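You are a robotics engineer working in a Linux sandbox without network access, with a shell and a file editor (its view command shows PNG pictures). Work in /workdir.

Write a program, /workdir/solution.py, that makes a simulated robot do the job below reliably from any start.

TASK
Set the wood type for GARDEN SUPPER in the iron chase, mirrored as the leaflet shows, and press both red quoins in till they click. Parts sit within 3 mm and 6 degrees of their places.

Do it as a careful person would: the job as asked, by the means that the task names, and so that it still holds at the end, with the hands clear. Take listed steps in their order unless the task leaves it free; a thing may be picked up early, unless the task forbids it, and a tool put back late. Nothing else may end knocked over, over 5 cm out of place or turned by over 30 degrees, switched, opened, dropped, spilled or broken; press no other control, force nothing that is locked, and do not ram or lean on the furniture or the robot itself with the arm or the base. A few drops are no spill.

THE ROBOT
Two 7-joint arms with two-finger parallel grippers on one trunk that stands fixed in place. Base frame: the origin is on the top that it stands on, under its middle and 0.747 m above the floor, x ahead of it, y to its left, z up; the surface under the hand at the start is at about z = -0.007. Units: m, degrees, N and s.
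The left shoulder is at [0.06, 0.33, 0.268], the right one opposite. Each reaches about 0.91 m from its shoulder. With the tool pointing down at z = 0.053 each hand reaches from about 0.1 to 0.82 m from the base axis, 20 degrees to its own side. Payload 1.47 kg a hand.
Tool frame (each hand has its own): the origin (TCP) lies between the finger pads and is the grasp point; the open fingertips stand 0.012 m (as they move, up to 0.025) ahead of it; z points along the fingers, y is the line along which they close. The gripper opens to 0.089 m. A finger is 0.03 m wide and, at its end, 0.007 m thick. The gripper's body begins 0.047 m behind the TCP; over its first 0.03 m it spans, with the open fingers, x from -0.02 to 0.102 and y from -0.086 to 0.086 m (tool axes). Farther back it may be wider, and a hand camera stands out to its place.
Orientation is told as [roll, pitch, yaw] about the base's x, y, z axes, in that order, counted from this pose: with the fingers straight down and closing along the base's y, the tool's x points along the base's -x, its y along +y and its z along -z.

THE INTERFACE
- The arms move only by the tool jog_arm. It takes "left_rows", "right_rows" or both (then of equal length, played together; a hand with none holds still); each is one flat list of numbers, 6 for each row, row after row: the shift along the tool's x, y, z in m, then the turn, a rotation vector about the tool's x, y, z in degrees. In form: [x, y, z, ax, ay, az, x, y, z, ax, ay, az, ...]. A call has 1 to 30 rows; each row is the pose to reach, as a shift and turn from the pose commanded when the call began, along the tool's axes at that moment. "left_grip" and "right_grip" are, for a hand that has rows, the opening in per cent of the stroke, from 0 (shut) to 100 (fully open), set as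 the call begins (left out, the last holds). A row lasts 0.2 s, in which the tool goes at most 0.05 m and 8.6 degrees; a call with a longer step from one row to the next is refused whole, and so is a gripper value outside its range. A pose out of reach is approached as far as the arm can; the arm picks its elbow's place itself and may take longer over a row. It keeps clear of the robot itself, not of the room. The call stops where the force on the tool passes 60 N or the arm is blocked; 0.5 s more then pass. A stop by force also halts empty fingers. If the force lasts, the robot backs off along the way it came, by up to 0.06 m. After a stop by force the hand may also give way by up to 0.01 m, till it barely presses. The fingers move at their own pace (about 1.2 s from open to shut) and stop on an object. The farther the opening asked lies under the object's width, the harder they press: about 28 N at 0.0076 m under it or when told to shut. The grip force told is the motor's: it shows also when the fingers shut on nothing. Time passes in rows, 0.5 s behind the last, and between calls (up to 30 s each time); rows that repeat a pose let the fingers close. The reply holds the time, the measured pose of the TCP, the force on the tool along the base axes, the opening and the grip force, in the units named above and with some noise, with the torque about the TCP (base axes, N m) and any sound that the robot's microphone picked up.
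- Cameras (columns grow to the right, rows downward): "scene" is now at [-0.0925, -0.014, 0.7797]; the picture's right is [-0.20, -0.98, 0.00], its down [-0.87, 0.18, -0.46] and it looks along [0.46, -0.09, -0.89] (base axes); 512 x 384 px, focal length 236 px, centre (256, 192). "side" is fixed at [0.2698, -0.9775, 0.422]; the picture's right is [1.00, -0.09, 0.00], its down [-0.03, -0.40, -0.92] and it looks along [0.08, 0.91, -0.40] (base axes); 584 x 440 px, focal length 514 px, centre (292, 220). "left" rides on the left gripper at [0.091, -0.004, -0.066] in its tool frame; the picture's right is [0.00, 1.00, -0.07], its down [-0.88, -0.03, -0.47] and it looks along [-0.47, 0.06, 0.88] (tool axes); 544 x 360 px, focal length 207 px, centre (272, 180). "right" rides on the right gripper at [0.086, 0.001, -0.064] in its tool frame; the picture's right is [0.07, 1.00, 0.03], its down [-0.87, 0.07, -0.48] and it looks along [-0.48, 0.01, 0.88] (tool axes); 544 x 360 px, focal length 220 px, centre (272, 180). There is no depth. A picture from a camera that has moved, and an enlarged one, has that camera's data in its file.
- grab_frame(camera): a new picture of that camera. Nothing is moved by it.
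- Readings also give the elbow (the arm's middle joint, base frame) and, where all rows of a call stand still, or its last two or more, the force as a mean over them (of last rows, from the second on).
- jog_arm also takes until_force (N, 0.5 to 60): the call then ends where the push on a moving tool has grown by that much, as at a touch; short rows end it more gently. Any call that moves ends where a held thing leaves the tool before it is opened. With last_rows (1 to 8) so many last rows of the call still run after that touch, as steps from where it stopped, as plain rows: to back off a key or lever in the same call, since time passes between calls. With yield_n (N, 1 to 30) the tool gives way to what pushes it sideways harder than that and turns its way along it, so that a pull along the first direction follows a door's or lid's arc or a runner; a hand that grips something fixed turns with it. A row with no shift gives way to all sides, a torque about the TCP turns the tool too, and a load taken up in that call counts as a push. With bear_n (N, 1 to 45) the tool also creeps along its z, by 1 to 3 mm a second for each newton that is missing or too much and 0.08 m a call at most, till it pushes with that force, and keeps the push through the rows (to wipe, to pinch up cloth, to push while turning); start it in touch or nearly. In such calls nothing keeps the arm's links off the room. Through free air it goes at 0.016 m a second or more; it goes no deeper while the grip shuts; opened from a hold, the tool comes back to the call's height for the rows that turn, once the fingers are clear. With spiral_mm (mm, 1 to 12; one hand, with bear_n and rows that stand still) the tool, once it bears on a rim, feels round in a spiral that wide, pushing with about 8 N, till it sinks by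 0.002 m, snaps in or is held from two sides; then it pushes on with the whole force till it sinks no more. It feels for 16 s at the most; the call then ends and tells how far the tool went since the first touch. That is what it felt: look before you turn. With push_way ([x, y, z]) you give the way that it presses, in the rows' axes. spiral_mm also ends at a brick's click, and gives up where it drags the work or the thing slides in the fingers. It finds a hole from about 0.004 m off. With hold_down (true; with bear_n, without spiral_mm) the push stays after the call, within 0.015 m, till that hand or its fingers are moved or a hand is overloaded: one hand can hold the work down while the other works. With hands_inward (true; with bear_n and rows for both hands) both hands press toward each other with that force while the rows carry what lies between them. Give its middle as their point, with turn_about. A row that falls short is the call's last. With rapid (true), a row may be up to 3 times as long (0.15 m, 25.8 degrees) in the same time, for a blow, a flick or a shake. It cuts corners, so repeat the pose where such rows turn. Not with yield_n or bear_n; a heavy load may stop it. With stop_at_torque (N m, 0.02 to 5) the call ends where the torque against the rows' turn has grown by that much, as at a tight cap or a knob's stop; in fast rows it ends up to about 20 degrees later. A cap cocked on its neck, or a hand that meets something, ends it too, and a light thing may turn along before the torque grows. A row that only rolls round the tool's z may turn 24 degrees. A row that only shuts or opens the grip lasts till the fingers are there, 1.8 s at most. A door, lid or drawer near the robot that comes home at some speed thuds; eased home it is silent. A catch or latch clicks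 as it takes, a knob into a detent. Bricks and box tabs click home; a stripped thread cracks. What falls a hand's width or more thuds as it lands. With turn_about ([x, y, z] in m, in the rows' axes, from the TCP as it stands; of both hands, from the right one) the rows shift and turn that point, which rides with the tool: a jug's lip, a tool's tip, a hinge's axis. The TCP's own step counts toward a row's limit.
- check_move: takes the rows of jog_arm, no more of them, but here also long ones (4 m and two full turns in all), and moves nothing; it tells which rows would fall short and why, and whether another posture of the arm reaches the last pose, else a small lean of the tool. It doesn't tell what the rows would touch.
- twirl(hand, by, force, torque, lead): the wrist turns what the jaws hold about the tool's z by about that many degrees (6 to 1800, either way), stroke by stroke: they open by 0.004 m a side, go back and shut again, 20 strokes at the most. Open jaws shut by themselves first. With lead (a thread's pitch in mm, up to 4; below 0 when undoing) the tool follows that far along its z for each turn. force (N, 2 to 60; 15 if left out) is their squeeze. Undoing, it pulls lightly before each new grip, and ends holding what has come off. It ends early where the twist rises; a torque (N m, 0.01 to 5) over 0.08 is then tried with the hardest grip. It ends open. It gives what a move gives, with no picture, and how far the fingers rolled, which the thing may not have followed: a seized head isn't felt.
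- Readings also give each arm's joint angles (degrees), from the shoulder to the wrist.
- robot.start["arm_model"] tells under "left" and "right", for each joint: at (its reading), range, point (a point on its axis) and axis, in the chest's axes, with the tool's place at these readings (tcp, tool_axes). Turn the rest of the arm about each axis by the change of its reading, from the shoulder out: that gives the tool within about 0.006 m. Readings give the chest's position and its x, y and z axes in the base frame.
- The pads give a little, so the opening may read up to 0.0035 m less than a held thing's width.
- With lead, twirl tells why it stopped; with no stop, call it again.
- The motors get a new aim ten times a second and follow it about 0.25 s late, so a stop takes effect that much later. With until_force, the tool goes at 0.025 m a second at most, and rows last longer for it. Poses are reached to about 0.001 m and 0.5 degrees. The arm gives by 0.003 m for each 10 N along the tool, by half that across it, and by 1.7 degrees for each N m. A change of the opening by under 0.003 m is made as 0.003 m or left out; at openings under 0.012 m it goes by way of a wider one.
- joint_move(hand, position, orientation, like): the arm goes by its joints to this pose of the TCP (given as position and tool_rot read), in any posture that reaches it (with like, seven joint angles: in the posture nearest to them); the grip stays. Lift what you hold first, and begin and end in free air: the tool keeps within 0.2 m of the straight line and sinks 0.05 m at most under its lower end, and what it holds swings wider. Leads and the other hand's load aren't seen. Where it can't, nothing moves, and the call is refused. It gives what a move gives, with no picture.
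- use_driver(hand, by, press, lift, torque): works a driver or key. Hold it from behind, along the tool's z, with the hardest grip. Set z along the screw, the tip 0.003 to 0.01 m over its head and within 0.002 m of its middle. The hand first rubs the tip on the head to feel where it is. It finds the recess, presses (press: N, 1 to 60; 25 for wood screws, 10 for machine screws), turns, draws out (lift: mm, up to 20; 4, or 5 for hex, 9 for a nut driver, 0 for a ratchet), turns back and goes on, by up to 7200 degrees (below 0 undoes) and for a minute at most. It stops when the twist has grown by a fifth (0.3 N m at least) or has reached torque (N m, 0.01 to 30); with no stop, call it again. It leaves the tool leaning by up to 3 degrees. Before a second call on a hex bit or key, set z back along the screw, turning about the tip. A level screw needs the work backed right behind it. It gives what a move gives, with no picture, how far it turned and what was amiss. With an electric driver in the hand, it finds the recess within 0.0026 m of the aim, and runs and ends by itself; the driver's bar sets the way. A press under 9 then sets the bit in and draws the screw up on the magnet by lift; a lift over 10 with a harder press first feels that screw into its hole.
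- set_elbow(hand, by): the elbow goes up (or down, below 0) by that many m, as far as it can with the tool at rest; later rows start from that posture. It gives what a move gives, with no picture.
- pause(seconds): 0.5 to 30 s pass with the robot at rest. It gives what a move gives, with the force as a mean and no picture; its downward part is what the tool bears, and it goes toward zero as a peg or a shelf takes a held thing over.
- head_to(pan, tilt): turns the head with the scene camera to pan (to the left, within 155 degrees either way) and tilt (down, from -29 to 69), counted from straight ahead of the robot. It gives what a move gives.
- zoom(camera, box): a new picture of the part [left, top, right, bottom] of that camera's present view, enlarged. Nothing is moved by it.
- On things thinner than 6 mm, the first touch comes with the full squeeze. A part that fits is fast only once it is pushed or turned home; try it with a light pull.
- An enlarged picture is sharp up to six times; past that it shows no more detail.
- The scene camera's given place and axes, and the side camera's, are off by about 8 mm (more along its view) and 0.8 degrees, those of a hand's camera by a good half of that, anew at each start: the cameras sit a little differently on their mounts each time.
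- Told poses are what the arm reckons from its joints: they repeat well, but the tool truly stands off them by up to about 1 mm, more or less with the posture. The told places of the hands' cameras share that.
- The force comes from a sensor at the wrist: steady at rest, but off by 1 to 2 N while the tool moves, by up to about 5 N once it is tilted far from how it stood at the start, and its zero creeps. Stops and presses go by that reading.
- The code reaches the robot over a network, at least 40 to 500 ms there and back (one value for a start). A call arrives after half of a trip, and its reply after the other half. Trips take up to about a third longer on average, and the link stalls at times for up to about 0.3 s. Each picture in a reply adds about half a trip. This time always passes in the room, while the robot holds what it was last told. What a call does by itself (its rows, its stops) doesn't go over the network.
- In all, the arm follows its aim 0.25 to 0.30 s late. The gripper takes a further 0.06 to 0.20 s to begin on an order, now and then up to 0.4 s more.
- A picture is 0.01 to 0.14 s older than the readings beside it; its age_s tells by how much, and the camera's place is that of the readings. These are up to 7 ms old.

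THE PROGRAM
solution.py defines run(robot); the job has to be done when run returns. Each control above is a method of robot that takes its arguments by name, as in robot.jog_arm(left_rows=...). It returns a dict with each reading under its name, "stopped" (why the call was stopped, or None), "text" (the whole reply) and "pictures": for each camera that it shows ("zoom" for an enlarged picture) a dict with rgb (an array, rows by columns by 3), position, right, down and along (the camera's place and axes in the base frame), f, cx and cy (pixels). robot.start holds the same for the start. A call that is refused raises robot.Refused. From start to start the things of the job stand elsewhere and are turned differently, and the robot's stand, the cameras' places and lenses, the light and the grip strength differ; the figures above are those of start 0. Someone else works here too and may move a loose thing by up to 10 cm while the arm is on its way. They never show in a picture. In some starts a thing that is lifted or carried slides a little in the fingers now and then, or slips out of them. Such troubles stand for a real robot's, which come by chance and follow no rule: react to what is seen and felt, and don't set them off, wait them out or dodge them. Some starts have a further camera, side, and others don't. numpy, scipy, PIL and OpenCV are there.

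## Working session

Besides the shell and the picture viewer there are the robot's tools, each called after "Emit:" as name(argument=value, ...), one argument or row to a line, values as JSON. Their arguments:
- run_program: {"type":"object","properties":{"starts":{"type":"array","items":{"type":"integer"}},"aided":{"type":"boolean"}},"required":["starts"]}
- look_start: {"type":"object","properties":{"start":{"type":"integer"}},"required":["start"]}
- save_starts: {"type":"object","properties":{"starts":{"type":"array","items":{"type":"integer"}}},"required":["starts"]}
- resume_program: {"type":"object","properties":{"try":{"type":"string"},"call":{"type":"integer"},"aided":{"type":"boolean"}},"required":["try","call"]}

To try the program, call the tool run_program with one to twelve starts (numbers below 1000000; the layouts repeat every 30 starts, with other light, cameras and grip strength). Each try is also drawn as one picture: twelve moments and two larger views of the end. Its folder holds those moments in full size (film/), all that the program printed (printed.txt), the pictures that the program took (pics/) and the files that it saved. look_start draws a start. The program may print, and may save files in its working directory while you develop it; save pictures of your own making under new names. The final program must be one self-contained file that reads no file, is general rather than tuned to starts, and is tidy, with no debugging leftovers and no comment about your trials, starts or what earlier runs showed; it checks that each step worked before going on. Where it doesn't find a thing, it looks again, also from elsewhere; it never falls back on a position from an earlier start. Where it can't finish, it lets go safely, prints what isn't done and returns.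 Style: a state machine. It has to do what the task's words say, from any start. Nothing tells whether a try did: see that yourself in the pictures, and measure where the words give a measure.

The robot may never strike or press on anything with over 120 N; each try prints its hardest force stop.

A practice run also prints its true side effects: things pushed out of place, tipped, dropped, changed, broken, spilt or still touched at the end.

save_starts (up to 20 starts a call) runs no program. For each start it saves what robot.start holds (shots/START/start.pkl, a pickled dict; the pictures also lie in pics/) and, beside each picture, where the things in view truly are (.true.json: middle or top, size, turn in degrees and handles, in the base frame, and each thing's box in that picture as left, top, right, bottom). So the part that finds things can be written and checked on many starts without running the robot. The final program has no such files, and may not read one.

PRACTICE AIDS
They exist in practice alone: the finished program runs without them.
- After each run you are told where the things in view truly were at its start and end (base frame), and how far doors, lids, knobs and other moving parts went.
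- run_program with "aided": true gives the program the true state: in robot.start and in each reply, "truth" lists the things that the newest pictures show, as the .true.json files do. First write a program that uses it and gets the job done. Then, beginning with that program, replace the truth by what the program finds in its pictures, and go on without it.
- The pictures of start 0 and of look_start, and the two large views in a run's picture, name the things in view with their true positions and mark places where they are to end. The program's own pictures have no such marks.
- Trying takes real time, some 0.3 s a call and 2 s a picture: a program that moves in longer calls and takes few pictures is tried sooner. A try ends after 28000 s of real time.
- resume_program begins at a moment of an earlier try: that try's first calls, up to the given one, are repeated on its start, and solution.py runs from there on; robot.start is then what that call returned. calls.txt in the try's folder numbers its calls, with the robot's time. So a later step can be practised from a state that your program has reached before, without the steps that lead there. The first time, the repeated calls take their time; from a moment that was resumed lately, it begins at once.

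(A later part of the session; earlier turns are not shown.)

```bash
cd /workdir && wc -l src/*.py && cat lg.sh seg.sh && ls runs | tail -20
```

```text
   131 src/a_base.py
   228 src/b_shapes.py
   309 src/c_view.py
   308 src/d_find.py
   224 src/e_arm.py
   268 src/f_room.py
   167 src/g_plan.py
   652 src/h_job.py
  2287 total
# condensed log: hides routine lines
grep -v '^\s*$' $1/printed.txt | grep -Ev '  chase True|  leave |  slide True|sits .* True|grip True|pick .* cost [012]\.[0-9] lean [0-9]+ .*carry|REFUSED|  swing |LOOK.*tilt[0-9] |LOOK.*tilt0|LOOK.*tilt1[0-9] |REVIEW|RECOVER|  push |PUT_ASIDE| cal |survey|SHORT|  around |PRESS_Q|heard: snap' | sed 's/; the commanded pose.*//; s/(row \([0-9]\), place \([0-9]\))/\1.\2/' | awk '{k=$2 $3; if ($2=="tumbled" && $NF=="None") k="tn"; else if ($2!="NOGO") k=NR; if (k==last) {n++; next} if (n) print "   ... +" n; n=0; last=k; print}' | cut -c1-${2:-125}
grep -v '^\s*$' $1/printed.txt | grep -v 'REFUSED\|swing' | awk -F'|' "\$1>=$2&&\$1<=$3" | cut -c1-${4:-140}
020_start13
020_start15
020_start16
020_start2
020_start27
020_start5
021_start10
021_start14
021_start18
021_start20
021_start25
021_start28
021_start4
021_start6
022_start10
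022_start14
022_start18
022_start25
022_start4
022_start6
```

```bash
cd /workdir && cat src/h_job.py
```

```text
# ---------------------------------------------------------------- the job

MOST_LOOKS = 40                         # at parts, for one slot
TOUCH = {"step": 1 * MM, "until_force": 2.5}
LOWER = {"step": 3 * MM, "until_force": 4}
RELEASE = 3.6 * MM                      # by which the fingers open inside the chase
SIDE_GAP = 3.5 * MM                     # that a part keeps from its neighbours on its way down
CALIBRATION_VIEWS = ((90, 0.17, 0, 0), (90, 0.24, 25, 0.08), (180, 0.24, 0, 0.12), (180, 0.24, 0, -0.12),
                     (-90, 0.17, 0, 0), (-90, 0.24, 25, -0.08))  # turn, height, lean, shift sideways


class CannotFinish(Exception):
    """The job can't go on."""


class Slipped(Exception):
    """The held part has left the fingers."""


class Job:
    """A state machine: each state is a method that returns the next state, or None at the end."""

    def __init__(self, robot):
        self.link = Link(robot)
        self.arms = [Arm(self.link, name) for name in ("left", "right")]
        self.bench = Bench(self.arms)
        self.scene = self.overview = None
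        self.slot = self.part = self.grasp = None
        self.holding = self.disturbed = False
        self.failed_grasps, self.false_sightings = [], []
        self.searches = iter(())

    def run(self):
        state = self.prepare
        try:
            while state:
                try:
                    state = state()
                except Slipped:
                    state = self.recover
        except (CannotFinish, self.link.robot.Refused) as reason:
            print(f"Stopped: {reason}")
            self.let_go()
        self.bench.park_all()
        self.report()

    # ------------------------------------------------------------ states: getting to know the bench

    def prepare(self):
        """Finds the chase and its size, and calibrates the cameras on it."""
        bench = self.bench
        bench.park_all()
        self.link.call("head_to", pan=0, tilt=62)
        self.scene = Camera(self.link, "scene")
        bench.chase = self.spot_chase()
        leaflet = find_leaflet(self.scene.whole(), bench.chase, bench.table)
        bench.set_backdrop(leaflet)
        sizes = [self.calibrate_hand(arm) for arm in self.arms]
        bench.chase_shape = ChaseShape(float(np.mean(sizes)))
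        bench.table = bench.chase[2, 3] - bench.chase_shape.floor
        bench.slots = lay_out(bench.scale)
        bench.park_all()
        self.calibrate_scene()
        if leaflet:
            view = self.scene.close_up(leaflet.grown(0.04).corners())
            bench.set_backdrop(find_leaflet(view, bench.chase, bench.table) or leaflet)
        self.survey()
        return self.choose

    def choose(self):
        """Picks the next slot and the likeliest sighting of a part for it; what lies loose in the chase comes first."""
        bench, strays = self.bench, self.bench.strays()
        if self.disturbed and not strays:
            return self.check_row
        slot = next((slot for slot in bench.slots if slot.filled is None), None)
        if slot is None:
            return self.review
        if slot is not self.slot:
            self.slot, self.failed_grasps, self.searches = slot, [], self.ways_to_search()
        self.part = best_of(part for part in strays or bench.loose if part.kind == slot.kind) or best_of(strays)
        return self.inspect if self.part else self.search

    def search(self):
        """Looks for a missing part in the next way that is left."""
        way = next(self.searches, None)
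        if way is None:
            raise CannotFinish(f"no part found for {self.slot}")
        way()
        return self.choose

    def inspect(self):
        """Takes a close look at the part from two sides, and decides how to take it."""
        bench, slot = self.bench, self.slot
        slot.looks += 1
        if slot.looks > MOST_LOOKS:
            raise CannotFinish(f"too many attempts at {slot}")
        part = self.part = self.look_closely(self.part)
        strays = bench.strays()
        if part in strays:
            if part.kind == slot.kind and part.faced and slot.takes(inv(bench.chase) @ part.pose):
                bench.loose.remove(part)
                slot.filled = placed(slot.pose, (*(inv(bench.chase) @ part.pose)[:2, 3], slot.pose[2, 3]))
                return self.check_part
            self.grasp = moving_grasp(bench, part, self.failed_grasps)
        elif part is None or part.kind != slot.kind or strays or self.disturbed:
            return self.choose
        else:
            self.grasp = choose_grasp(bench, part, slot, self.failed_grasps)
        return self.pick if self.grasp else self.make_room

    def make_room(self):
        """Moves away the nearest neighbour of a part that can't be taken."""
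        bench = self.bench
        others = [part for part in bench.loose if part is not self.part and part.credible]
        for other in sorted(others, key=lambda other: other.box.distance(self.part.pose[:3, 3]))[:5]:
            other = self.look_closely(other)
            if other is None:
                return self.choose
            self.grasp = moving_grasp(bench, other, self.failed_grasps)
            if self.grasp:
                self.part = other
                return self.pick
        raise CannotFinish(f"no way to take the part for {self.slot}")

    # ------------------------------------------------------------ states: handling

    def pick(self):
        grasp, arm = self.grasp, self.grasp.arm
        tool, above = grasp.tool, grasp.tool @ shift(z=-0.05)
        if not (self.bench.travel(arm, above) and arm.reaches(tool)):
            self.failed_grasps.append((arm, tool))
            return self.inspect
        arm.set_opening(grasp.opening)
        arm.move(tool, step=5 * MM, until_force=4)
        if norm(arm.pose[:3, 3] - tool[:3, 3]) < 2.5 * MM:
            arm.set_opening(grasp.width - 10 * MM)
            self.holding = arm.squeezes and abs(arm.opening - grasp.width) < 3.5 * MM
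        if not self.holding:
            self.failed_grasps.append((arm, tool))
            arm.set_opening(grasp.opening)
            arm.move(above)
            arm.set_opening(STROKE)
            return self.inspect
        if self.part.kind == "strip" and abs(arm.opening - grasp.width) > 1.2 * MM:
            grasp.rest = turn(x=TIPPING * (arm.opening < grasp.width)) @ inv(levelled(grasp.pose)) @ grasp.pose
        self.bench.loose.remove(self.part)
        self.link.slipped = False
        arm.move(shift(z=0.02) @ arm.aim @ shift(z=-0.025), step=0.015)
        self.check_hold()
        return self.carry if grasp.rest is None else self.put_aside

    def carry(self):
        """Brings the part over its slot, and sees how it sits in the fingers and where the chase is."""
        grasp, arm = self.grasp, self.grasp.arm
        arrived = self.bench.travel(arm, self.tool_at(SIDE_GAP, -SIDE_GAP, 0.036), grasp.load)
        self.check_hold()
        if not arrived:
            self.failed_grasps.append((arm, grasp.tool))
            return self.put_aside
        if not self.measure_grip():
            return self.put_aside
        before = self.bench.chase
        if not self.track_chase(arm) or apart(before, self.bench.chase) > 0.01:
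            return self.put_aside
        return {"strip": self.set_strip, "quoin": self.set_quoin}.get(self.slot.kind, self.set_block)

    def put_aside(self):
        """Puts the held part down on a free spot, to take it anew from there."""
        grasp, arm = self.grasp, self.grasp.arm
        if grasp.rest is None:
            grasp.rest = np.eye(4)
        for pose in itertools.islice(resting_places(self.bench, grasp, self.overview), 6):
            tool = pose @ grasp.grip
            arrived = self.bench.travel(arm, shift(z=0.035) @ tool, grasp.load) and arm.reaches(tool)
            self.check_hold()
            if arrived:
                arm.move(shift(z=8 * MM) @ tool, **LOWER) or arm.move(shift(z=-20 * MM) @ tool, **TOUCH)
                self.check_hold()
                self.part = Part(grasp.shape, arm.pose @ inv(grasp.grip), 1.0, grasp.part.faced)
                self.bench.loose.append(self.part)
                self.release(RELEASE if grasp.shape.kind == "strip" else 12 * MM)
                return self.inspect
        raise CannotFinish("no free spot to put a part down")

    def recover(self):
        """Looks for a part that has slipped out, under the hand."""
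        bench, arm, self.holding = self.bench, self.grasp.arm, False
        pose = arm.pose @ inv(self.grasp.grip)
        self.disturbed |= apart(pose, bench.chase) < 0.16
        arm.move(shift(z=0.04) @ arm.aim, step=0.01)
        arm.set_opening(STROKE)
        self.part = Part(self.grasp.shape, placed(pose, (*pose[:2, 3], bench.table + 0.015)), 1.0)
        return self.inspect

    def set_block(self):
        """Lowers a block beside its place and slides it up to its neighbour; a row's last one slides over the wall."""
        slot, arm = self.slot, self.grasp.arm
        low = max(1.2 * MM, slot.rim + 1 * MM - self.fingertips()[:, 2].min())
        height = self.bench.chase_shape.height + 2.5 * MM if slot.ends_row else low
        gap = -SIDE_GAP if slot.row else -2 * MM
        neighbour = self.bench.slots[self.bench.slots.index(slot) - 1]
        beside = SIDE_GAP + (max(0, (neighbour.filled - neighbour.pose)[0, 3]) if slot.column else 0)
        if not self.lower(beside, gap, height):
            return self.back_out
        x = self.slide_left(gap, max(height, self.held_offset()[2] + 0.3 * MM))
        for ease in (0.9 * MM, 0.2 * MM, 1.6 * MM):
            arm.move(self.tool_at(x + ease * (1 if slot.ends_row else 0.5), gap, height))
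            if not slot.ends_row or self.lower(x + ease, gap, low):
                return self.leave_part()
        return self.back_out

    def set_strip(self):
        """Dips one end of a strip in and up to the wall, then lowers the other, a finger's room off the row."""
        slot, arm, wall = self.slot, self.grasp.arm, self.bench.chase_shape.height
        by_wall = slot.row == len(ROWS) - 2
        gap = -16.3 * MM * self.bench.scale if by_wall else -RIB_THICKNESS - 2 * SIDE_GAP
        low = wall + 0.8 * MM - self.fingertips()[:, 2].min() if by_wall else 1 * MM
        if not self.lower(2 * SIDE_GAP, gap, wall, pitch=-5):
            return self.back_out
        x = self.slide_left(gap, wall, pitch=-5, doubt=4 * MM)
        for ease in (1.1 * MM, 0.4 * MM, 1.8 * MM):
            arm.move(self.tool_at(x + ease, gap, wall, -5))
            stopped = arm.move(self.tool_at(x + ease, gap, max(low, 4 * MM)), self.tool_at(x + ease, gap, low), **TOUCH)
            self.check_hold()
            if not stopped or self.held_offset()[2] < wall - 3.5 * MM:
                return self.leave_part()
        return self.back_out

    def set_quoin(self):
        """Lowers a quoin between the last strip and the wall, and pushes it as hard as the grip allows."""
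        arm = self.grasp.arm
        for y in np.array([0.6, -0.3, 1.5, -1.2, 2.4]) * MM:
            arm.move(self.tool_at(0, y, self.slot.rim + 4 * MM), **LOWER)
            if self.lower(0, y, 4 * MM):
                break
            arm.move(shift(z=3 * MM) @ arm.aim)
        else:
            return self.back_out
        heard = len(self.link.sounds)
        arm.move(self.tool_at(0, y, -8 * MM), step=1 * MM, until_force=14)
        arm.move(shift(z=-0.5 * MM) @ arm.pose)
        state = self.leave_part()
        self.slot.clicked = self.clicked_since(heard)
        return state

    def back_out(self):
        """Lifts a part that would not go in."""
        arm, self.disturbed = self.grasp.arm, True
        arm.move(shift(z=0.035) @ arm.aim, step=0.01)
        self.check_hold()
        return self.put_aside

    def check_part(self):
        """Sees that the part stands where it was left."""
        slot, bench = self.slot, self.bench
        view = bench.at_work[0].camera.close_up(slot.shape.bounds.grown(0.015).moved(bench.chase @ slot.filled).corners())
        if not self.stands(slot, [view], slot.filled):
            self.take_back(slot)
            return self.inspect
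        if slot.kind == "quoin":
            return self.choose if slot.clicked else self.press_quoin
        if slot.kind == "strip" or (slot.ends_row and slot.row == len(ROWS) - 3):
            return self.close_up_row
        return self.choose

    def check_row(self):
        """Sees that the newest row still stands; a part that doesn't is set anew, with all that follow it."""
        self.disturbed = False
        filled = [slot for slot in self.bench.slots if slot.filled is not None and not slot.clicked]
        row = [slot for slot in filled if slot.row == filled[-1].row]
        views = self.views_of(*row) if row else []
        upset = list(itertools.dropwhile(lambda slot: self.stands(slot, views, slot.filled), row))
        if upset and upset[0].kind == "strip":
            self.slot = upset[0]
            return self.close_up_row
        for slot in upset:
            self.take_back(slot)
        return self.choose

    def close_up_row(self):
        """Pushes the newest row, and all behind it, up to the far wall, and sees that it is there."""
        bench = self.bench
        row = loose = [slot for slot in bench.slots if slot.row == self.slot.row]
        for _ in range(3):
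            arm = bench.at_work[0]
            for pair in zip(row[::2], row[1::2] or row):
                if any(slot in loose for slot in pair):
                    self.push(arm, pair)
            arm.set_opening(STROKE)
            for slot in bench.slots[:bench.slots.index(row[0])]:
                slot.filled = slot.pose
            views = self.views_of(*row)
            loose = [slot for slot in row if not self.stands(slot, views, slot.pose)]
            if not loose:
                return self.choose
        for slot in row[row.index(loose[0]):]:
            self.take_back(slot)
        return self.choose

    def press_quoin(self):
        """Presses on the quoin with the shut fingers till it clicks."""
        slot, arm = self.slot, self.bench.at_work[0]
        for force in (25, 47, 52):
            heard, top = len(self.link.sounds), apply(slot.pose, (0, -2 * MM, slot.shape.half[2]))
            tool = self.point_at(arm, top + (0, 0, 12 * MM))
            arm.move(shift(z=-16 * MM) @ tool, **TOUCH)
            arm.move(shift(z=-22 * MM) @ arm.aim, step=1 * MM, until_force=force)
            arm.move(shift(z=0.03) @ tool, step=0.01)
            if self.clicked_since(heard):
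                slot.clicked = True
                break
        arm.set_opening(STROKE)
        return self.choose

    def review(self):
        """Looks over the finished forme."""
        for row in range(len(ROWS)):
            slots = [slot for slot in self.bench.slots if slot.row == row]
            views = self.views_of(*slots)
            for slot in slots:
                if not self.stands(slot, views, slot.pose):
< truncated lines 324-378 >
...find_chase(view, bench.chase_shape, bench.chase[2, 3], bench.contents())
        if pose is not None:
            bench.chase = levelled(pose)
        return pose is not None

    def note(self, parts):
        """Enters sightings of loose parts in place of older ones; returns those that can be real."""
        bench = self.bench
        solids = bench.forme() + bench.fixtures + [bench.chase_shape.plate.grown(3 * MM).moved(bench.chase)]
        parts = [part for part in parts if part.box.corners()[:, 2].min() > bench.table - 0.012
                 and bench.covers(part.pose[:3, 3]) and all(box.distance(part.pose[:3, 3]) > 0 for box in solids)]
        bench.loose = parts + [old for old in bench.loose if not any(old.coincides(new) for new in parts)]
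        return parts

    def note_glimpses(self, parts):
        """Enters sightings from a single view, but not the chase's seats or what has twice proved false."""
        bench = self.bench
        seats = Box(bench.chase @ shift(y=SEAT[1] * bench.scale), (0.06, 0.025, 1))
        return self.note([part for part in parts if (part.shape.relief or seats.distance(part.pose[:3, 3]) > 0) and sum(
            part.kind == other.kind and apart(part.pose, other.pose) < 0.015 for other in self.false_sightings) < 2])

    def survey(self):
        """Looks over the whole bench with the scene camera."""
        bench, parts = self.bench, []
        bench.park_all()
        self.overview = self.scene.close_up(Box(shift(0.33), (0.22, 0.5, 0)).corners())
        for x, y in itertools.product((0.07, 0.27, 0.48), (0.4, 0.16, -0.08, -0.32, -0.54)):
            parts += find_parts([self.scene.close_up(Box(shift(x, y), (0.135, 0.17, 0)).corners())], bench.table, bench.scale)
        self.false_sightings = []
        self.note_glimpses(distinct(parts))

    def ways_to_search(self):
        """First what the arms hide from the scene camera, then that camera again, then all the bench by hand."""
        hidden = [arm.shoulder[:2] + (x, y * arm.side) for x, y in ((0.14, 0), (0.1, 0.15), (0.04, -0.14)) for arm in self.arms]
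        everywhere = sorted(grid((-0.17, 0, 0.16), np.arange(-3, 4) * 0.14), key=norm) + self.bench.chase[:2, 3]
        for point in filter(self.bench.covers, hidden):
            yield partial(self.look_around, point)
        yield self.survey
        for point in everywhere:
            yield partial(self.look_around, point)
        for point in everywhere if self.slot.shape.relief else ():
            yield partial(self.look_for_tumbled, self.slot.shape, point)

    def look_around(self, point):
        """Looks down on the surroundings of a point with a hand's camera."""
        bench = self.bench
        spot = Box(shift(*point[:2], bench.table), (0.02, 0.02, 0))
        view = bench.look(bench.arms_for(spot.pose[:3, 3]), spot, (0, 0, 0.28), 0.15)
        found = find_parts([view], bench.table, bench.scale) if view else []
        return self.note_glimpses([part for part in found if part.credible])

    def view_pair(self, box, margin):
        """Two close-ups of a box, from either side of its x axis."""
        across, arms = levelled(box.pose)[:3, 1] * 0.06, self.bench.arms_for(box.pose[:3, 3])
        sides = sorted((across, -across), key=lambda way: norm(box.pose[:3, 3] + way - arms[0].pose[:3, 3]))
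        views = [self.bench.look(arms, box, way + (0, 0, 0.17), margin) for way in sides]
        return [view for view in views if view]

    def look_closely(self, expected):
        """The part at or near a sighting, as two close views show it; None if nothing is there."""
        bench = self.bench
        for _ in range(2):
            bench.loose = [part for part in bench.loose if part is not expected]
            views = self.view_pair(expected.box, 0.04)
            strips = [expected.pose] * (expected.kind == "strip")
            for ground in self.grounds_near(expected.pose) if len(views) == 2 else ():
                near = [part for part in self.note(find_parts(views, ground, bench.scale, strips))
                        if apart(part.pose, expected.pose) < (0.05 if part.kind == expected.kind else 0.012)]
                if near:
                    return self.turn_up(min(near, key=lambda part: apart(part.pose, expected.pose)))
            self.false_sightings.append(expected)
            moved = best_of(part for part in self.look_around(expected.pose[:3, 3]) if part.kind == expected.kind)
            if moved is None:
                break
            expected = moved
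        if expected.shape.relief and expected.credible:
            return self.look_for_tumbled(expected.shape, expected.pose[:3, 3])
        return None

    def grounds_near(self, pose):
        """The levels on which a part near that pose can lie."""
        bench = self.bench
        near = bench.chase_shape.bounds.moved(bench.chase).distance(pose[:3, 3]) < 0.02
        return [bench.table] + [bench.chase[2, 3] + height for height in (0, 10 * MM, 20 * MM)] * int(near)

    def side_views(self, pose, margin):
        """Slanting views of a place from four sides."""
        spot = Box(levelled(pose), (0.02, 0.02, 0))
        for quarter in range(4):
            way = apply(turn(z=yaw_of(pose) + 90 + 90 * quarter), (0.13, 0, 0.15))
            view = self.bench.look(self.bench.arms_for(pose[:3, 3]), spot, way, margin)
            if view:
                yield view

    def turn_up(self, part):
        """Settles on which face a part lies, and squares it up if it is all but level."""
        if not part.faced:
            faces = [part.pose @ turn(x=angle) for angle in (0, 90, 180, 270)]
            views = list(self.side_views(part.pose, 0.04))
            seen = best_of(fit_part(views, part.shape, face, 2.5 * MM, (3, 3, 3, 5, 5, 5))
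                           for face in faces if any(stripe_seen(view, part.shape, face) for view in views))
            part.pose, part.faced = (seen.pose, True) if seen else (min(faces, key=lambda face: face[2, 2]), False)
        frame = resting_frames(part.pose)[0]
        lying = part.box.reframed(frame)
        if 2 * abs(lying.pose[2, :2]) @ lying.half[:2] < 4.2 * MM:
            part.pose = levelled(part.pose @ frame) @ inv(frame)
        return part

    def look_for_tumbled(self, shape, point):
        bench, pose = self.bench, shift(*point[:2], self.bench.table + 0.012)
        views = list(self.side_views(pose, 0.09))
        grounds = sorted({*self.grounds_near(pose), bench.table + 6 * MM})
        part = find_tumbled(views, [shape], point, 0.08, grounds, bench.things()[1:]) if len(views) > 1 else None
        return next(iter(self.note([part] * bool(part))), None)

    def views_of(self, *slots):
        """Two close-ups of these slots; the chase's pose is brought up to date."""
        corners = np.vstack([slot.shape.bounds.moved(pose).corners()
                             for slot in slots for pose in (slot.pose, slot.filled) if pose is not None])
        views = self.view_pair(Box.between(corners.min(axis=0), corners.max(axis=0)).moved(self.bench.chase), 0.012)
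        if views:
            self.track_chase(self.bench.at_work[0])
        return views

    def stands(self, slot, views, where):
        """Whether these views, or else new ones, show a slot's part at that pose in the chase."""
        return self.sits(slot, views, where) or self.sits(slot, self.views_of(slot), where)

    def sits(self, slot, views, where):
        """Whether the views show a slot's part at that pose in the chase; if so, its place is noted."""
        bench = self.bench
        loose = (3, 3, 2, 2 * (slot.kind != "strip"), 2, 4) if len(views) > 1 else (3, 3, 0, 0, 0, 4)
        screens = [box.grown(-0.5 * MM) for box in bench.chase_shape.walls + bench.contents(without=slot)]
        views = [view.told_from(bench.chase) for view in views]
        for guess in (where, shift(-1.5 * MM, 1.5 * MM) @ where) if views else ():
            seen = fit_part(views, slot.shape, guess, 2.5 * MM, loose, screens)
            roll, pitch, yaw = rotvec(inv(where) @ seen.pose)
            if (seen.score > (0.6 if slot.shape.relief else 0.4) and abs(seen.pose - where)[:3, 3].max() < 3 * MM
                    and abs(yaw) < 6 and np.hypot(roll, pitch) < 9):
                slot.filled = placed(where, (*seen.pose[:2, 3], where[2, 3]))
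                return True
        return False

    def measure_grip(self):
        """Sees how the part sits in the fingers; returns whether it can be set from that grip."""
        grasp, arm, slot = self.grasp, self.grasp.arm, self.slot
        view = arm.camera.close_up(grasp.load.grown(0.012).moved(arm.pose).corners()).told_from(arm.pose)
        meant, fits = inv(grasp.grip), []
        for x, z, pitch in sorted(grid((0, -4, 4, -8, 8), (0, -3, 3), (0, -8, 8)), key=norm):
            guess = shift(x * MM, 0, z * MM + 0.02) @ turn(y=pitch) @ shift(z=-0.02) @ meant
            fits.append(fit_part([view], grasp.shape, guess, 3 * MM, (4, 1, 3, 1, 6, 1)))
            if fits[-1].score > 0.78:
                break
        seen = max(fits, key=lambda fit: fit.score - 0.012 * norm((fit.pose - meant)[:3, 3]) / MM)
        if seen.score < 0.5:
            return False
        grasp.grip = inv(seen.pose)
        tips = self.fingertips()
        overhang = slot.column > 0 and slot.shape.relief and tips[:, 0].min() < 0.5 * MM - slot.shape.half[0]
        too_deep = tips[:, 2].min() < slot.rim - {"strip": 6.5 * MM, "quoin": 2 * MM}.get(slot.kind, 2.5 * MM)
        return not overhang and not too_deep and grasp.grip[2, 2] < -np.cos(np.radians(10))

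    # ------------------------------------------------------------ moving in the chase

    def tool_at(self, x, y, z, pitch=0.0):
        """The tool's pose that holds the part that far off its slot."""
        return self.bench.chase @ shift(x, y, z) @ self.slot.pose @ turn(y=pitch) @ self.grasp.grip

    def held_offset(self):
        """How far the held part is off its slot."""
        return (inv(self.bench.chase) @ self.grasp.arm.pose @ inv(self.grasp.grip) - self.slot.pose)[:3, 3]

    def fingertips(self):
        """The corners of the fingertips, from the middle of the held part's foot."""
        grasp = self.grasp
        corners = grid((-FINGER_HALF_WIDTH, FINGER_HALF_WIDTH), (-grasp.width / 2, grasp.width / 2), [tip_length(grasp.width)])
        return apply(grasp.grip, corners) + (0, 0, grasp.shape.half[2])

    def check_hold(self):
        arm = self.grasp.arm
        if self.link.slipped or not arm.squeezes or arm.opening < self.grasp.width - 4 * MM:
            raise Slipped

    def lower(self, x, y, z, pitch=0.0):
        """Lowers the held part straight down to that offset from its slot; returns whether it got there."""
        arm = self.grasp.arm
        arm.move(self.tool_at(x, y, self.held_offset()[2], pitch), self.tool_at(x, y, z, pitch), **LOWER)
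        self.check_hold()
        return self.held_offset()[2] < z + 2.5 * MM

    def slide_left(self, y, z, pitch=0.0, doubt=1.5 * MM):
        """Slides the held part left till it touches, once more and higher if that comes early; returns its offset."""
        arm = self.grasp.arm
        for lift in (0, 1.2 * MM):
            if lift:
                arm.move(self.tool_at(self.held_offset()[0] + 1 * MM, y, z + lift, pitch))
            arm.move(self.tool_at(-4 * MM - doubt, y, z + lift, pitch), **TOUCH)
            self.check_hold()
            if self.held_offset()[0] < doubt:
                break
        return self.held_offset()[0]

    def release(self, by):
        """Opens the fingers by that much and draws the hand back."""
        arm, self.holding = self.grasp.arm, False
        arm.set_opening(arm.opening + by)
        arm.move(arm.aim @ shift(z=-0.02), shift(z=0.02) @ arm.aim @ shift(z=-0.03), step=0.008)
        arm.set_opening(STROKE)

    def leave_part(self):
        x, y, _ = self.held_offset()
        self.slot.filled = shift(max(x, -2 * MM), y) @ self.slot.pose
        self.release(RELEASE)
        return self.check_part

    def take_back(self, slot):
        """Counts a slot's part as loose again."""
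        self.part = Part(slot.shape, self.bench.chase @ slot.filled, 1.0)
        self.bench.loose.append(self.part)
        slot.filled = None

    def point_at(self, arm, point):
        """Brings the nearly shut fingertips over a point of the chase, broad side to the rows; returns the pose there."""
        poses = [self.bench.chase @ shift(*point) @ turn(z=yaw) @ DOWN @ shift(z=-tip_length(0.002)) for yaw in (0, 180)]
        if arm.opening > 5 * MM:
            arm.set_opening(2 * MM)
        for pose in sorted(poses, key=lambda pose: angle_between(pose, arm.pose)):
            if self.bench.travel(arm, placed(pose, (*pose[:2, 3], self.bench.chase[2, 3] + 0.06))):
                return pose
        raise CannotFinish("the hand does not get over the chase")

    def push(self, arm, slots):
        """Pushes the parts of these slots away from the seats with a fingertip, till they resist."""
        way, middle = self.bench.chase[:3, 1], slots[0].pose[1, 3]
        behind = slots[0].shape.half[1] + (SHUT_TIP if slots[0].kind == "strip" else RIB_THICKNESS)
        x = np.mean([slot.filled[0, 3] for slot in slots])
        start = min(slot.filled[1, 3] for slot in slots) - 6 * MM
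        tool = self.point_at(arm, (x, start - behind, 7 * MM))
        arm.move(shift(z=7 * MM) @ tool, **LOWER) or arm.move(tool, step=1 * MM, until_force=1.5)
        home = shift(*way * (middle - start)) @ arm.aim
        arm.move(shift(*way * -3 * MM) @ home, step=2 * MM, until_force=5)
        arm.move(shift(*way * 3 * MM) @ home, **TOUCH)
        back = shift(*way * -4 * MM) @ arm.aim
        arm.move(back, shift(z=0.04) @ back, step=0.01)

    def clicked_since(self, count):
        """Whether the last telling sound since so many were heard was a catch taking."""
        telling = re.findall("snap|click|pop", " ".join(self.link.sounds[count:]))
        return bool(telling) and telling[-1] != "pop"

    # ------------------------------------------------------------ ending

    def let_go(self):
        """Puts down what is held."""
        if self.holding:
            try:
                self.put_aside()
            except Slipped:
                pass
            except CannotFinish:
                self.grasp.arm.move(shift(z=-0.15) @ self.grasp.arm.aim, **LOWER)
                self.release(RELEASE)

    def report(self):
        slots = self.bench.slots
        undone = [f"{slot} is not in its place" for slot in slots if slot.filled is None]
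        undone += [f"{slot} has not clicked" for slot in slots if slot.kind == "quoin" and not slot.clicked]
        if undone or not slots:
            print("Not done: " + ("; ".join(undone) or "no type is set"))
        else:
            print("Done: the type is set and both quoins have clicked.")


def run(robot):
    Job(robot).run()
```

```bash
cd /workdir && sed -n 320,382p src/h_job.py; cat src/g_plan.py
```

```text
            slots = [slot for slot in self.bench.slots if slot.row == row]
            views = self.views_of(*slots)
            for slot in slots:
                if not self.stands(slot, views, slot.pose):
                    slot.filled = None
        return None

    # ------------------------------------------------------------ looking

    def spot_chase(self):
        """The chase's rough pose, from the scene camera."""
        level = self.bench.table + 3 * MM
        for x, y in itertools.product((0.32, 0.2, 0.45), (0, -0.15, 0.15, -0.3, 0.3)):
            view = self.scene.close_up(Box(shift(x, y), (0.18, 0.22, 0)).corners())
            pose = find_chase(view, self.bench.chase_shape, level, self.bench.contents())
            if pose is not None:
                return placed(levelled(pose), view.on_level(view.project(pose[:3, 3]), level))
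        raise CannotFinish("the chase was not found")

    def calibrate_hand(self, arm):
        """Sets the mount of a hand's camera and the chase's pose from views of the chase; returns its size."""
        bench = self.bench
        for _ in range(3):
            views = []
            for yaw, height, lean, aside in CALIBRATION_VIEWS:
                pose = turn(z=yaw_of(bench.chase) + 90 + yaw) @ DOWN @ turn(y=lean)
                camera = pose @ arm.camera.on_carrier
                eye = bench.chase[:3, 3] + camera[:3, 2] * (0.7, 0.7, 1) * height / camera[2, 2] + pose[:3, 1] * aside
                pose = placed(pose, eye - camera[:3, 3])
                if bench.clearance(pose, hand_spheres(arm.opening), bench.fixtures) > 0.03 and bench.travel(arm, pose):
                    views.append(arm.camera.close_up(Box(bench.chase, (0.115, 0.115, 0.01)).corners()))
            found = calibrate(views, bench.chase_shape, bench.chase[2, 3])
            if found and found[2] > 0.7:
                bench.chase, size, _, arm.camera.mount = found
                return size
            bench.park_all()
            bench.chase = self.spot_chase()
        raise CannotFinish(f"the {arm.name} camera does not show the chase clearly")

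    def calibrate_scene(self):
        bench = self.bench
        view = self.scene.close_up(Box(bench.chase, (0.13, 0.13, 0)).corners())
        seen = find_chase(view, bench.chase_shape, bench.chase[2, 3])
        if seen is not None:
            view.mount = inv(view.told) @ shift(*(bench.chase - seen)[:3, 3]) @ view.told
            fit_edges([view], bench.chase_shape, bench.chase, 3 * MM, (0, 0, 0, 0, 0, 0.2, 0, 8, 8, 12, 0.8, 0.8, 0.8))
            self.scene.mount = view.mount

    def track_chase(self, arm):
        """Updates the chase's pose from a hand's camera; returns whether it was seen."""
        bench = self.bench
        view = arm.camera.close_up(bench.chase_shape.bounds.grown(0.01).moved(bench.chase).corners())
        view.screens += [self.grasp.load.grown(2 * MM).moved(arm.pose)] if self.holding else []
        screens = [box.grown(1.5 * MM).moved(bench.chase) for box in bench.contents()]
        pose, share = max((fit_edges([view], bench.chase_shape, bench.chase @ shift(*offset), 2 * MM,
                                     (2, 2, 0.3, 0, 0, 1), screens) for offset in grid((0, -3, 3), (0, 3)) * MM),
                          key=lambda fit: round(fit[1], 1))
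        if share < 0.5:
            pose = find_chase(view, bench.chase_shape, bench.chase[2, 3], bench.contents())
        if pose is not None:
            bench.chase = levelled(pose)
        return pose is not None



# ---------------------------------------------------------------- choosing a grasp

TIPPING = 48                            # degrees at which a strip falls from its narrow side onto its broad one


class Grasp:
    """A way to take a part.

    `pose` is the part's pose, `grip` the tool's pose in the part's frame and `width` the size between the pads.
    With `rest`, the part can't be set from this grasp and is first put down elsewhere, turned that way up.
    """

    def __init__(self, part, pose, frame, along, height, lean=0, rest=None):
        self.part, self.shape, self.pose, self.rest = part, part.shape, pose, rest
        box = part.shape.bounds.reframed(frame)
        self.width = 2 * box.half[1]
        self.grip = (box.pose @ shift(along, 0, height - box.half[2]) @ turn(y=lean) @ DOWN
                     @ shift(z=-tip_length(self.width)))
        self.cost = abs(lean) / 40
        self.arm = self.opening = None

    @property
    def tool(self):
        return self.pose @ self.grip

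    @property
    def progress(self):
        """How the part ends up: -1 upside down, 0 on its side, 1 upright, 2 in its slot."""
        return 2 if self.rest is None else self.rest[2, 2]

    @property
    def load(self):
        """The held part, in the tool frame."""
        return self.shape.bounds.moved(inv(self.grip))


def setting_grasps(part, slot):
    """Grasps from above that leave the fingers clear of all else in the chase."""
    half = part.shape.half
    if part.kind == "strip":
        quarter, height, spots = 0, 2 * half[2] - 6 * MM, (0, 12, -12, 24, -24)
    elif part.kind == "quoin":
        quarter, height, spots = 90, slot.rim + 1.8 * MM, (0, 3, -3)
    else:
        least = max(0, (FINGER_HALF_WIDTH - half[0]) / MM + 3)
        quarter, height, spots = 0, slot.rim + 1.3 * MM, (least, least + 3) + (10, -8) * (part.kind == "leaf")
    for pose in [part.pose, part.pose @ turn(z=180)][:1 + part.shape.reversible]:
        for (rank, spot), side in itertools.product(enumerate(spots), (1, -1)):
            grasp = Grasp(part, pose, turn(z=quarter + 90 - 90 * side), side * spot * MM, height)
            grasp.cost += 0.15 * rank
            yield grasp


def moving_grasps(part):
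    """Grasps for putting a part down elsewhere; one that lies on another face is turned toward upright."""
    for frame, lean, roll in itertools.product(resting_frames(part.pose), range(-30, 61, 15), (0, 90, -90)):
        half, up = part.shape.bounds.reframed(frame).half, frame[2, 2]
        rest = turn(y=roll) @ inv(frame)
        if half[1] > 0.035 or not -30 <= lean + roll <= 60 or (roll and rest[2, 2] < up + 0.5):
            continue
        lowest = [3 * MM + FINGER_HALF_WIDTH * abs(np.sin(np.radians(angle))) for angle in (lean, lean + roll)]
        if roll:
            spots = [(np.sign(roll) * (half[0] - max(lowest[1], half[0] - 6 * MM)), max(lowest[0], half[2] - 6 * MM))]
        elif part.kind == "strip":
            rest = turn(x=TIPPING * (abs(up) < 0.5)) @ rest
            spots = [(k * 20 * MM, max(lowest[0], 2 * half[2] - 5 * MM)) for k in (0, 1, -1, 2, -2)]
        else:
            heights = (max(lowest[0], 0.8 * half[2]), max(lowest[0], 2 * half[2] - 5.5 * MM - part.shape.relief * (up > 0.5)))
            spots = [(k * max(half[0] - 12 * MM, 9 * MM), height) for height in heights for k in (0, 1, -1)]
        for rank, (along, height) in enumerate(spots):
            grasp = Grasp(part, part.pose, frame, along, height, lean, rest)
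            grasp.cost += 0.3 * (rank > 0)
            yield grasp


def reach_cost(bench, arm, pose):
    """How awkward a tool pose is for an arm; None if it is out of reach."""
    joints = arm.solve(pose) if norm(pose[:3, 3] - arm.shoulder) < 0.8 else None
    if joints is None:
        return None
    gap = min(bench.forearm_gap(arm, joints), bench.clearance(pose, WRIST, bench.obstacles(arm)))
    if gap < 0:
        return None
    return (max(0, 1 - arm.slack(joints) / 12) + max(0, 1 - gap / 0.05) + 2 * norm(pose[:2, 3] - arm.shoulder[:2])
            + 0.25 * (arm not in bench.at_work))


def feasible_grasps(bench, part, grasps, failed, slot=None):
    """Those of the grasps that are clear and in reach, each with its arm and opening; the best first."""
    things, found = bench.things(without=part), []
    for grasp in grasps:
        tool, rooms = grasp.tool, []
        for gap in (7 * MM, 4.5 * MM, 2.5 * MM):
            spheres = hand_spheres(grasp.width + 2 * gap)
            rooms.append((min(gap, bench.clearance(tool, spheres, things + bench.fixtures)), gap))
        room, gap = max(rooms)
        if room < 0.8 * MM:
            continue
        spheres = hand_spheres(grasp.width + 2 * gap)
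        body_room = bench.clearance(tool, spheres[spheres[:, 3] > 0], bench.fixtures)
        cost = grasp.cost + 2 * max(0, 1 - room / (5 * MM)) + 2 * max(0, 1 - body_room / 0.03)
        poses = [tool, tool @ shift(z=-0.05)] + ([bench.chase @ slot.pose @ grasp.grip] if slot else [])
        for arm in bench.arms:
            costs = list(itertools.takewhile(lambda c: c is not None, (reach_cost(bench, arm, pose) for pose in poses)))
            if len(costs) == len(poses):
                option = copy.copy(grasp)
                option.arm, option.opening = arm, grasp.width + 2 * gap
                option.cost = cost + max(costs) + 3 * sum(
                    one is arm and apart(pose, tool) < 0.02 and angle_between(pose, tool) < 10 for one, pose in failed)
                found.append(option)
    return sorted(found, key=lambda grasp: grasp.cost - 5 * grasp.progress)


def moving_grasp(bench, part, failed):
    """The best grasp for putting a part down elsewhere, or None."""
    return next(iter(feasible_grasps(bench, part, moving_grasps(part), failed)), None)


def choose_grasp(bench, part, slot, failed):
    """The grasp that brings a part nearer to its slot, or None."""
    if part.upright:
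        direct = feasible_grasps(bench, part, setting_grasps(part, slot), failed, slot)
        if direct and direct[0].cost < 5:
            return direct[0]
    return moving_grasp(bench, part, failed)


def resting_places(bench, grasp, overview):
    """Poses where a held part can be put down; first those from which it can well be taken on toward a slot."""
    slot, others = next(slot for slot in bench.slots if slot.kind == grasp.shape.kind), []
    for pose in itertools.islice(free_poses(bench, grasp, overview), 24):
        part = Part(grasp.shape, levelled(pose) if slot.kind == "strip" else pose, 1.0)
        onward = choose_grasp(bench, part, slot, [])
        if onward and onward.cost < 3 and onward.progress > part.pose[2, 2] + 0.5:
            yield pose
        else:
            others.append(pose)
    yield from others


def free_poses(bench, grasp, overview):
    """Poses of a held part on free, even ground that the hand can bring it to; the best first."""
    arm, boxes = grasp.arm, bench.things() + bench.fixtures + bench.clutter
    spots = grid(np.arange(0.16, 0.5, 0.02), bench.chase[1, 3] + np.arange(-0.34, 0.35, 0.02), [bench.table])
    handiness = 3 * abs(norm(spots[:, :2] - arm.shoulder[:2]) - 0.38) + norm(spots - arm.pose[:3, 3])
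    body = grid(np.linspace(-1, 1, 7), (-1, 1), (-1, 1)) * (grasp.shape.half + 5 * MM)
    spheres = hand_spheres(grasp.width + 12 * MM)
    spheres[:, 3] += np.where(spheres[:, 3] > 0, 8 * MM, 2 * MM)
    options = []
    for yaw in range(0, 360, 30):
        rest = turn(z=yaw) @ grasp.rest
        hand = apply(rest @ grasp.grip, spheres[:, :3])[:, 2] - spheres[:, 3] - 0.1 * MM
        rest = shift(z=-min(*hand, *apply(rest, grasp.shape.bounds.corners())[:, 2])) @ rest
        points = spots[:, None] + apply(rest, body) * (1, 1, 0)
        room = np.min([box.distance(points + (0, 0, 8 * MM)) for box in boxes], axis=(0, 2))
        uneven = np.ptp(woodness(overview.sample(overview.project(points)), 1.0), axis=1)
        costs = (4 * np.maximum(0, 1 - room / 0.04) ** 2 + 3 * np.maximum(0, uneven - 0.2) + handiness
                 + angle_between(rest @ grasp.grip, arm.pose) / 1000)
        options += [(costs[at], shift(*spots[at]) @ rest) for at in np.argsort(costs)[:12] if room[at] > 4 * MM]
    for _, pose in sorted(options, key=lambda option: option[0]):
        tool = pose @ grasp.grip
        if bench.clearance(tool, spheres, boxes) > 0:
            cost, drawn_back = reach_cost(bench, arm, tool), arm.solve(tool @ shift(z=-0.05))
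            if cost is not None and cost < 2 and drawn_back is not None and drawn_back[3] < MOST_FOLD:
                yield pose
```

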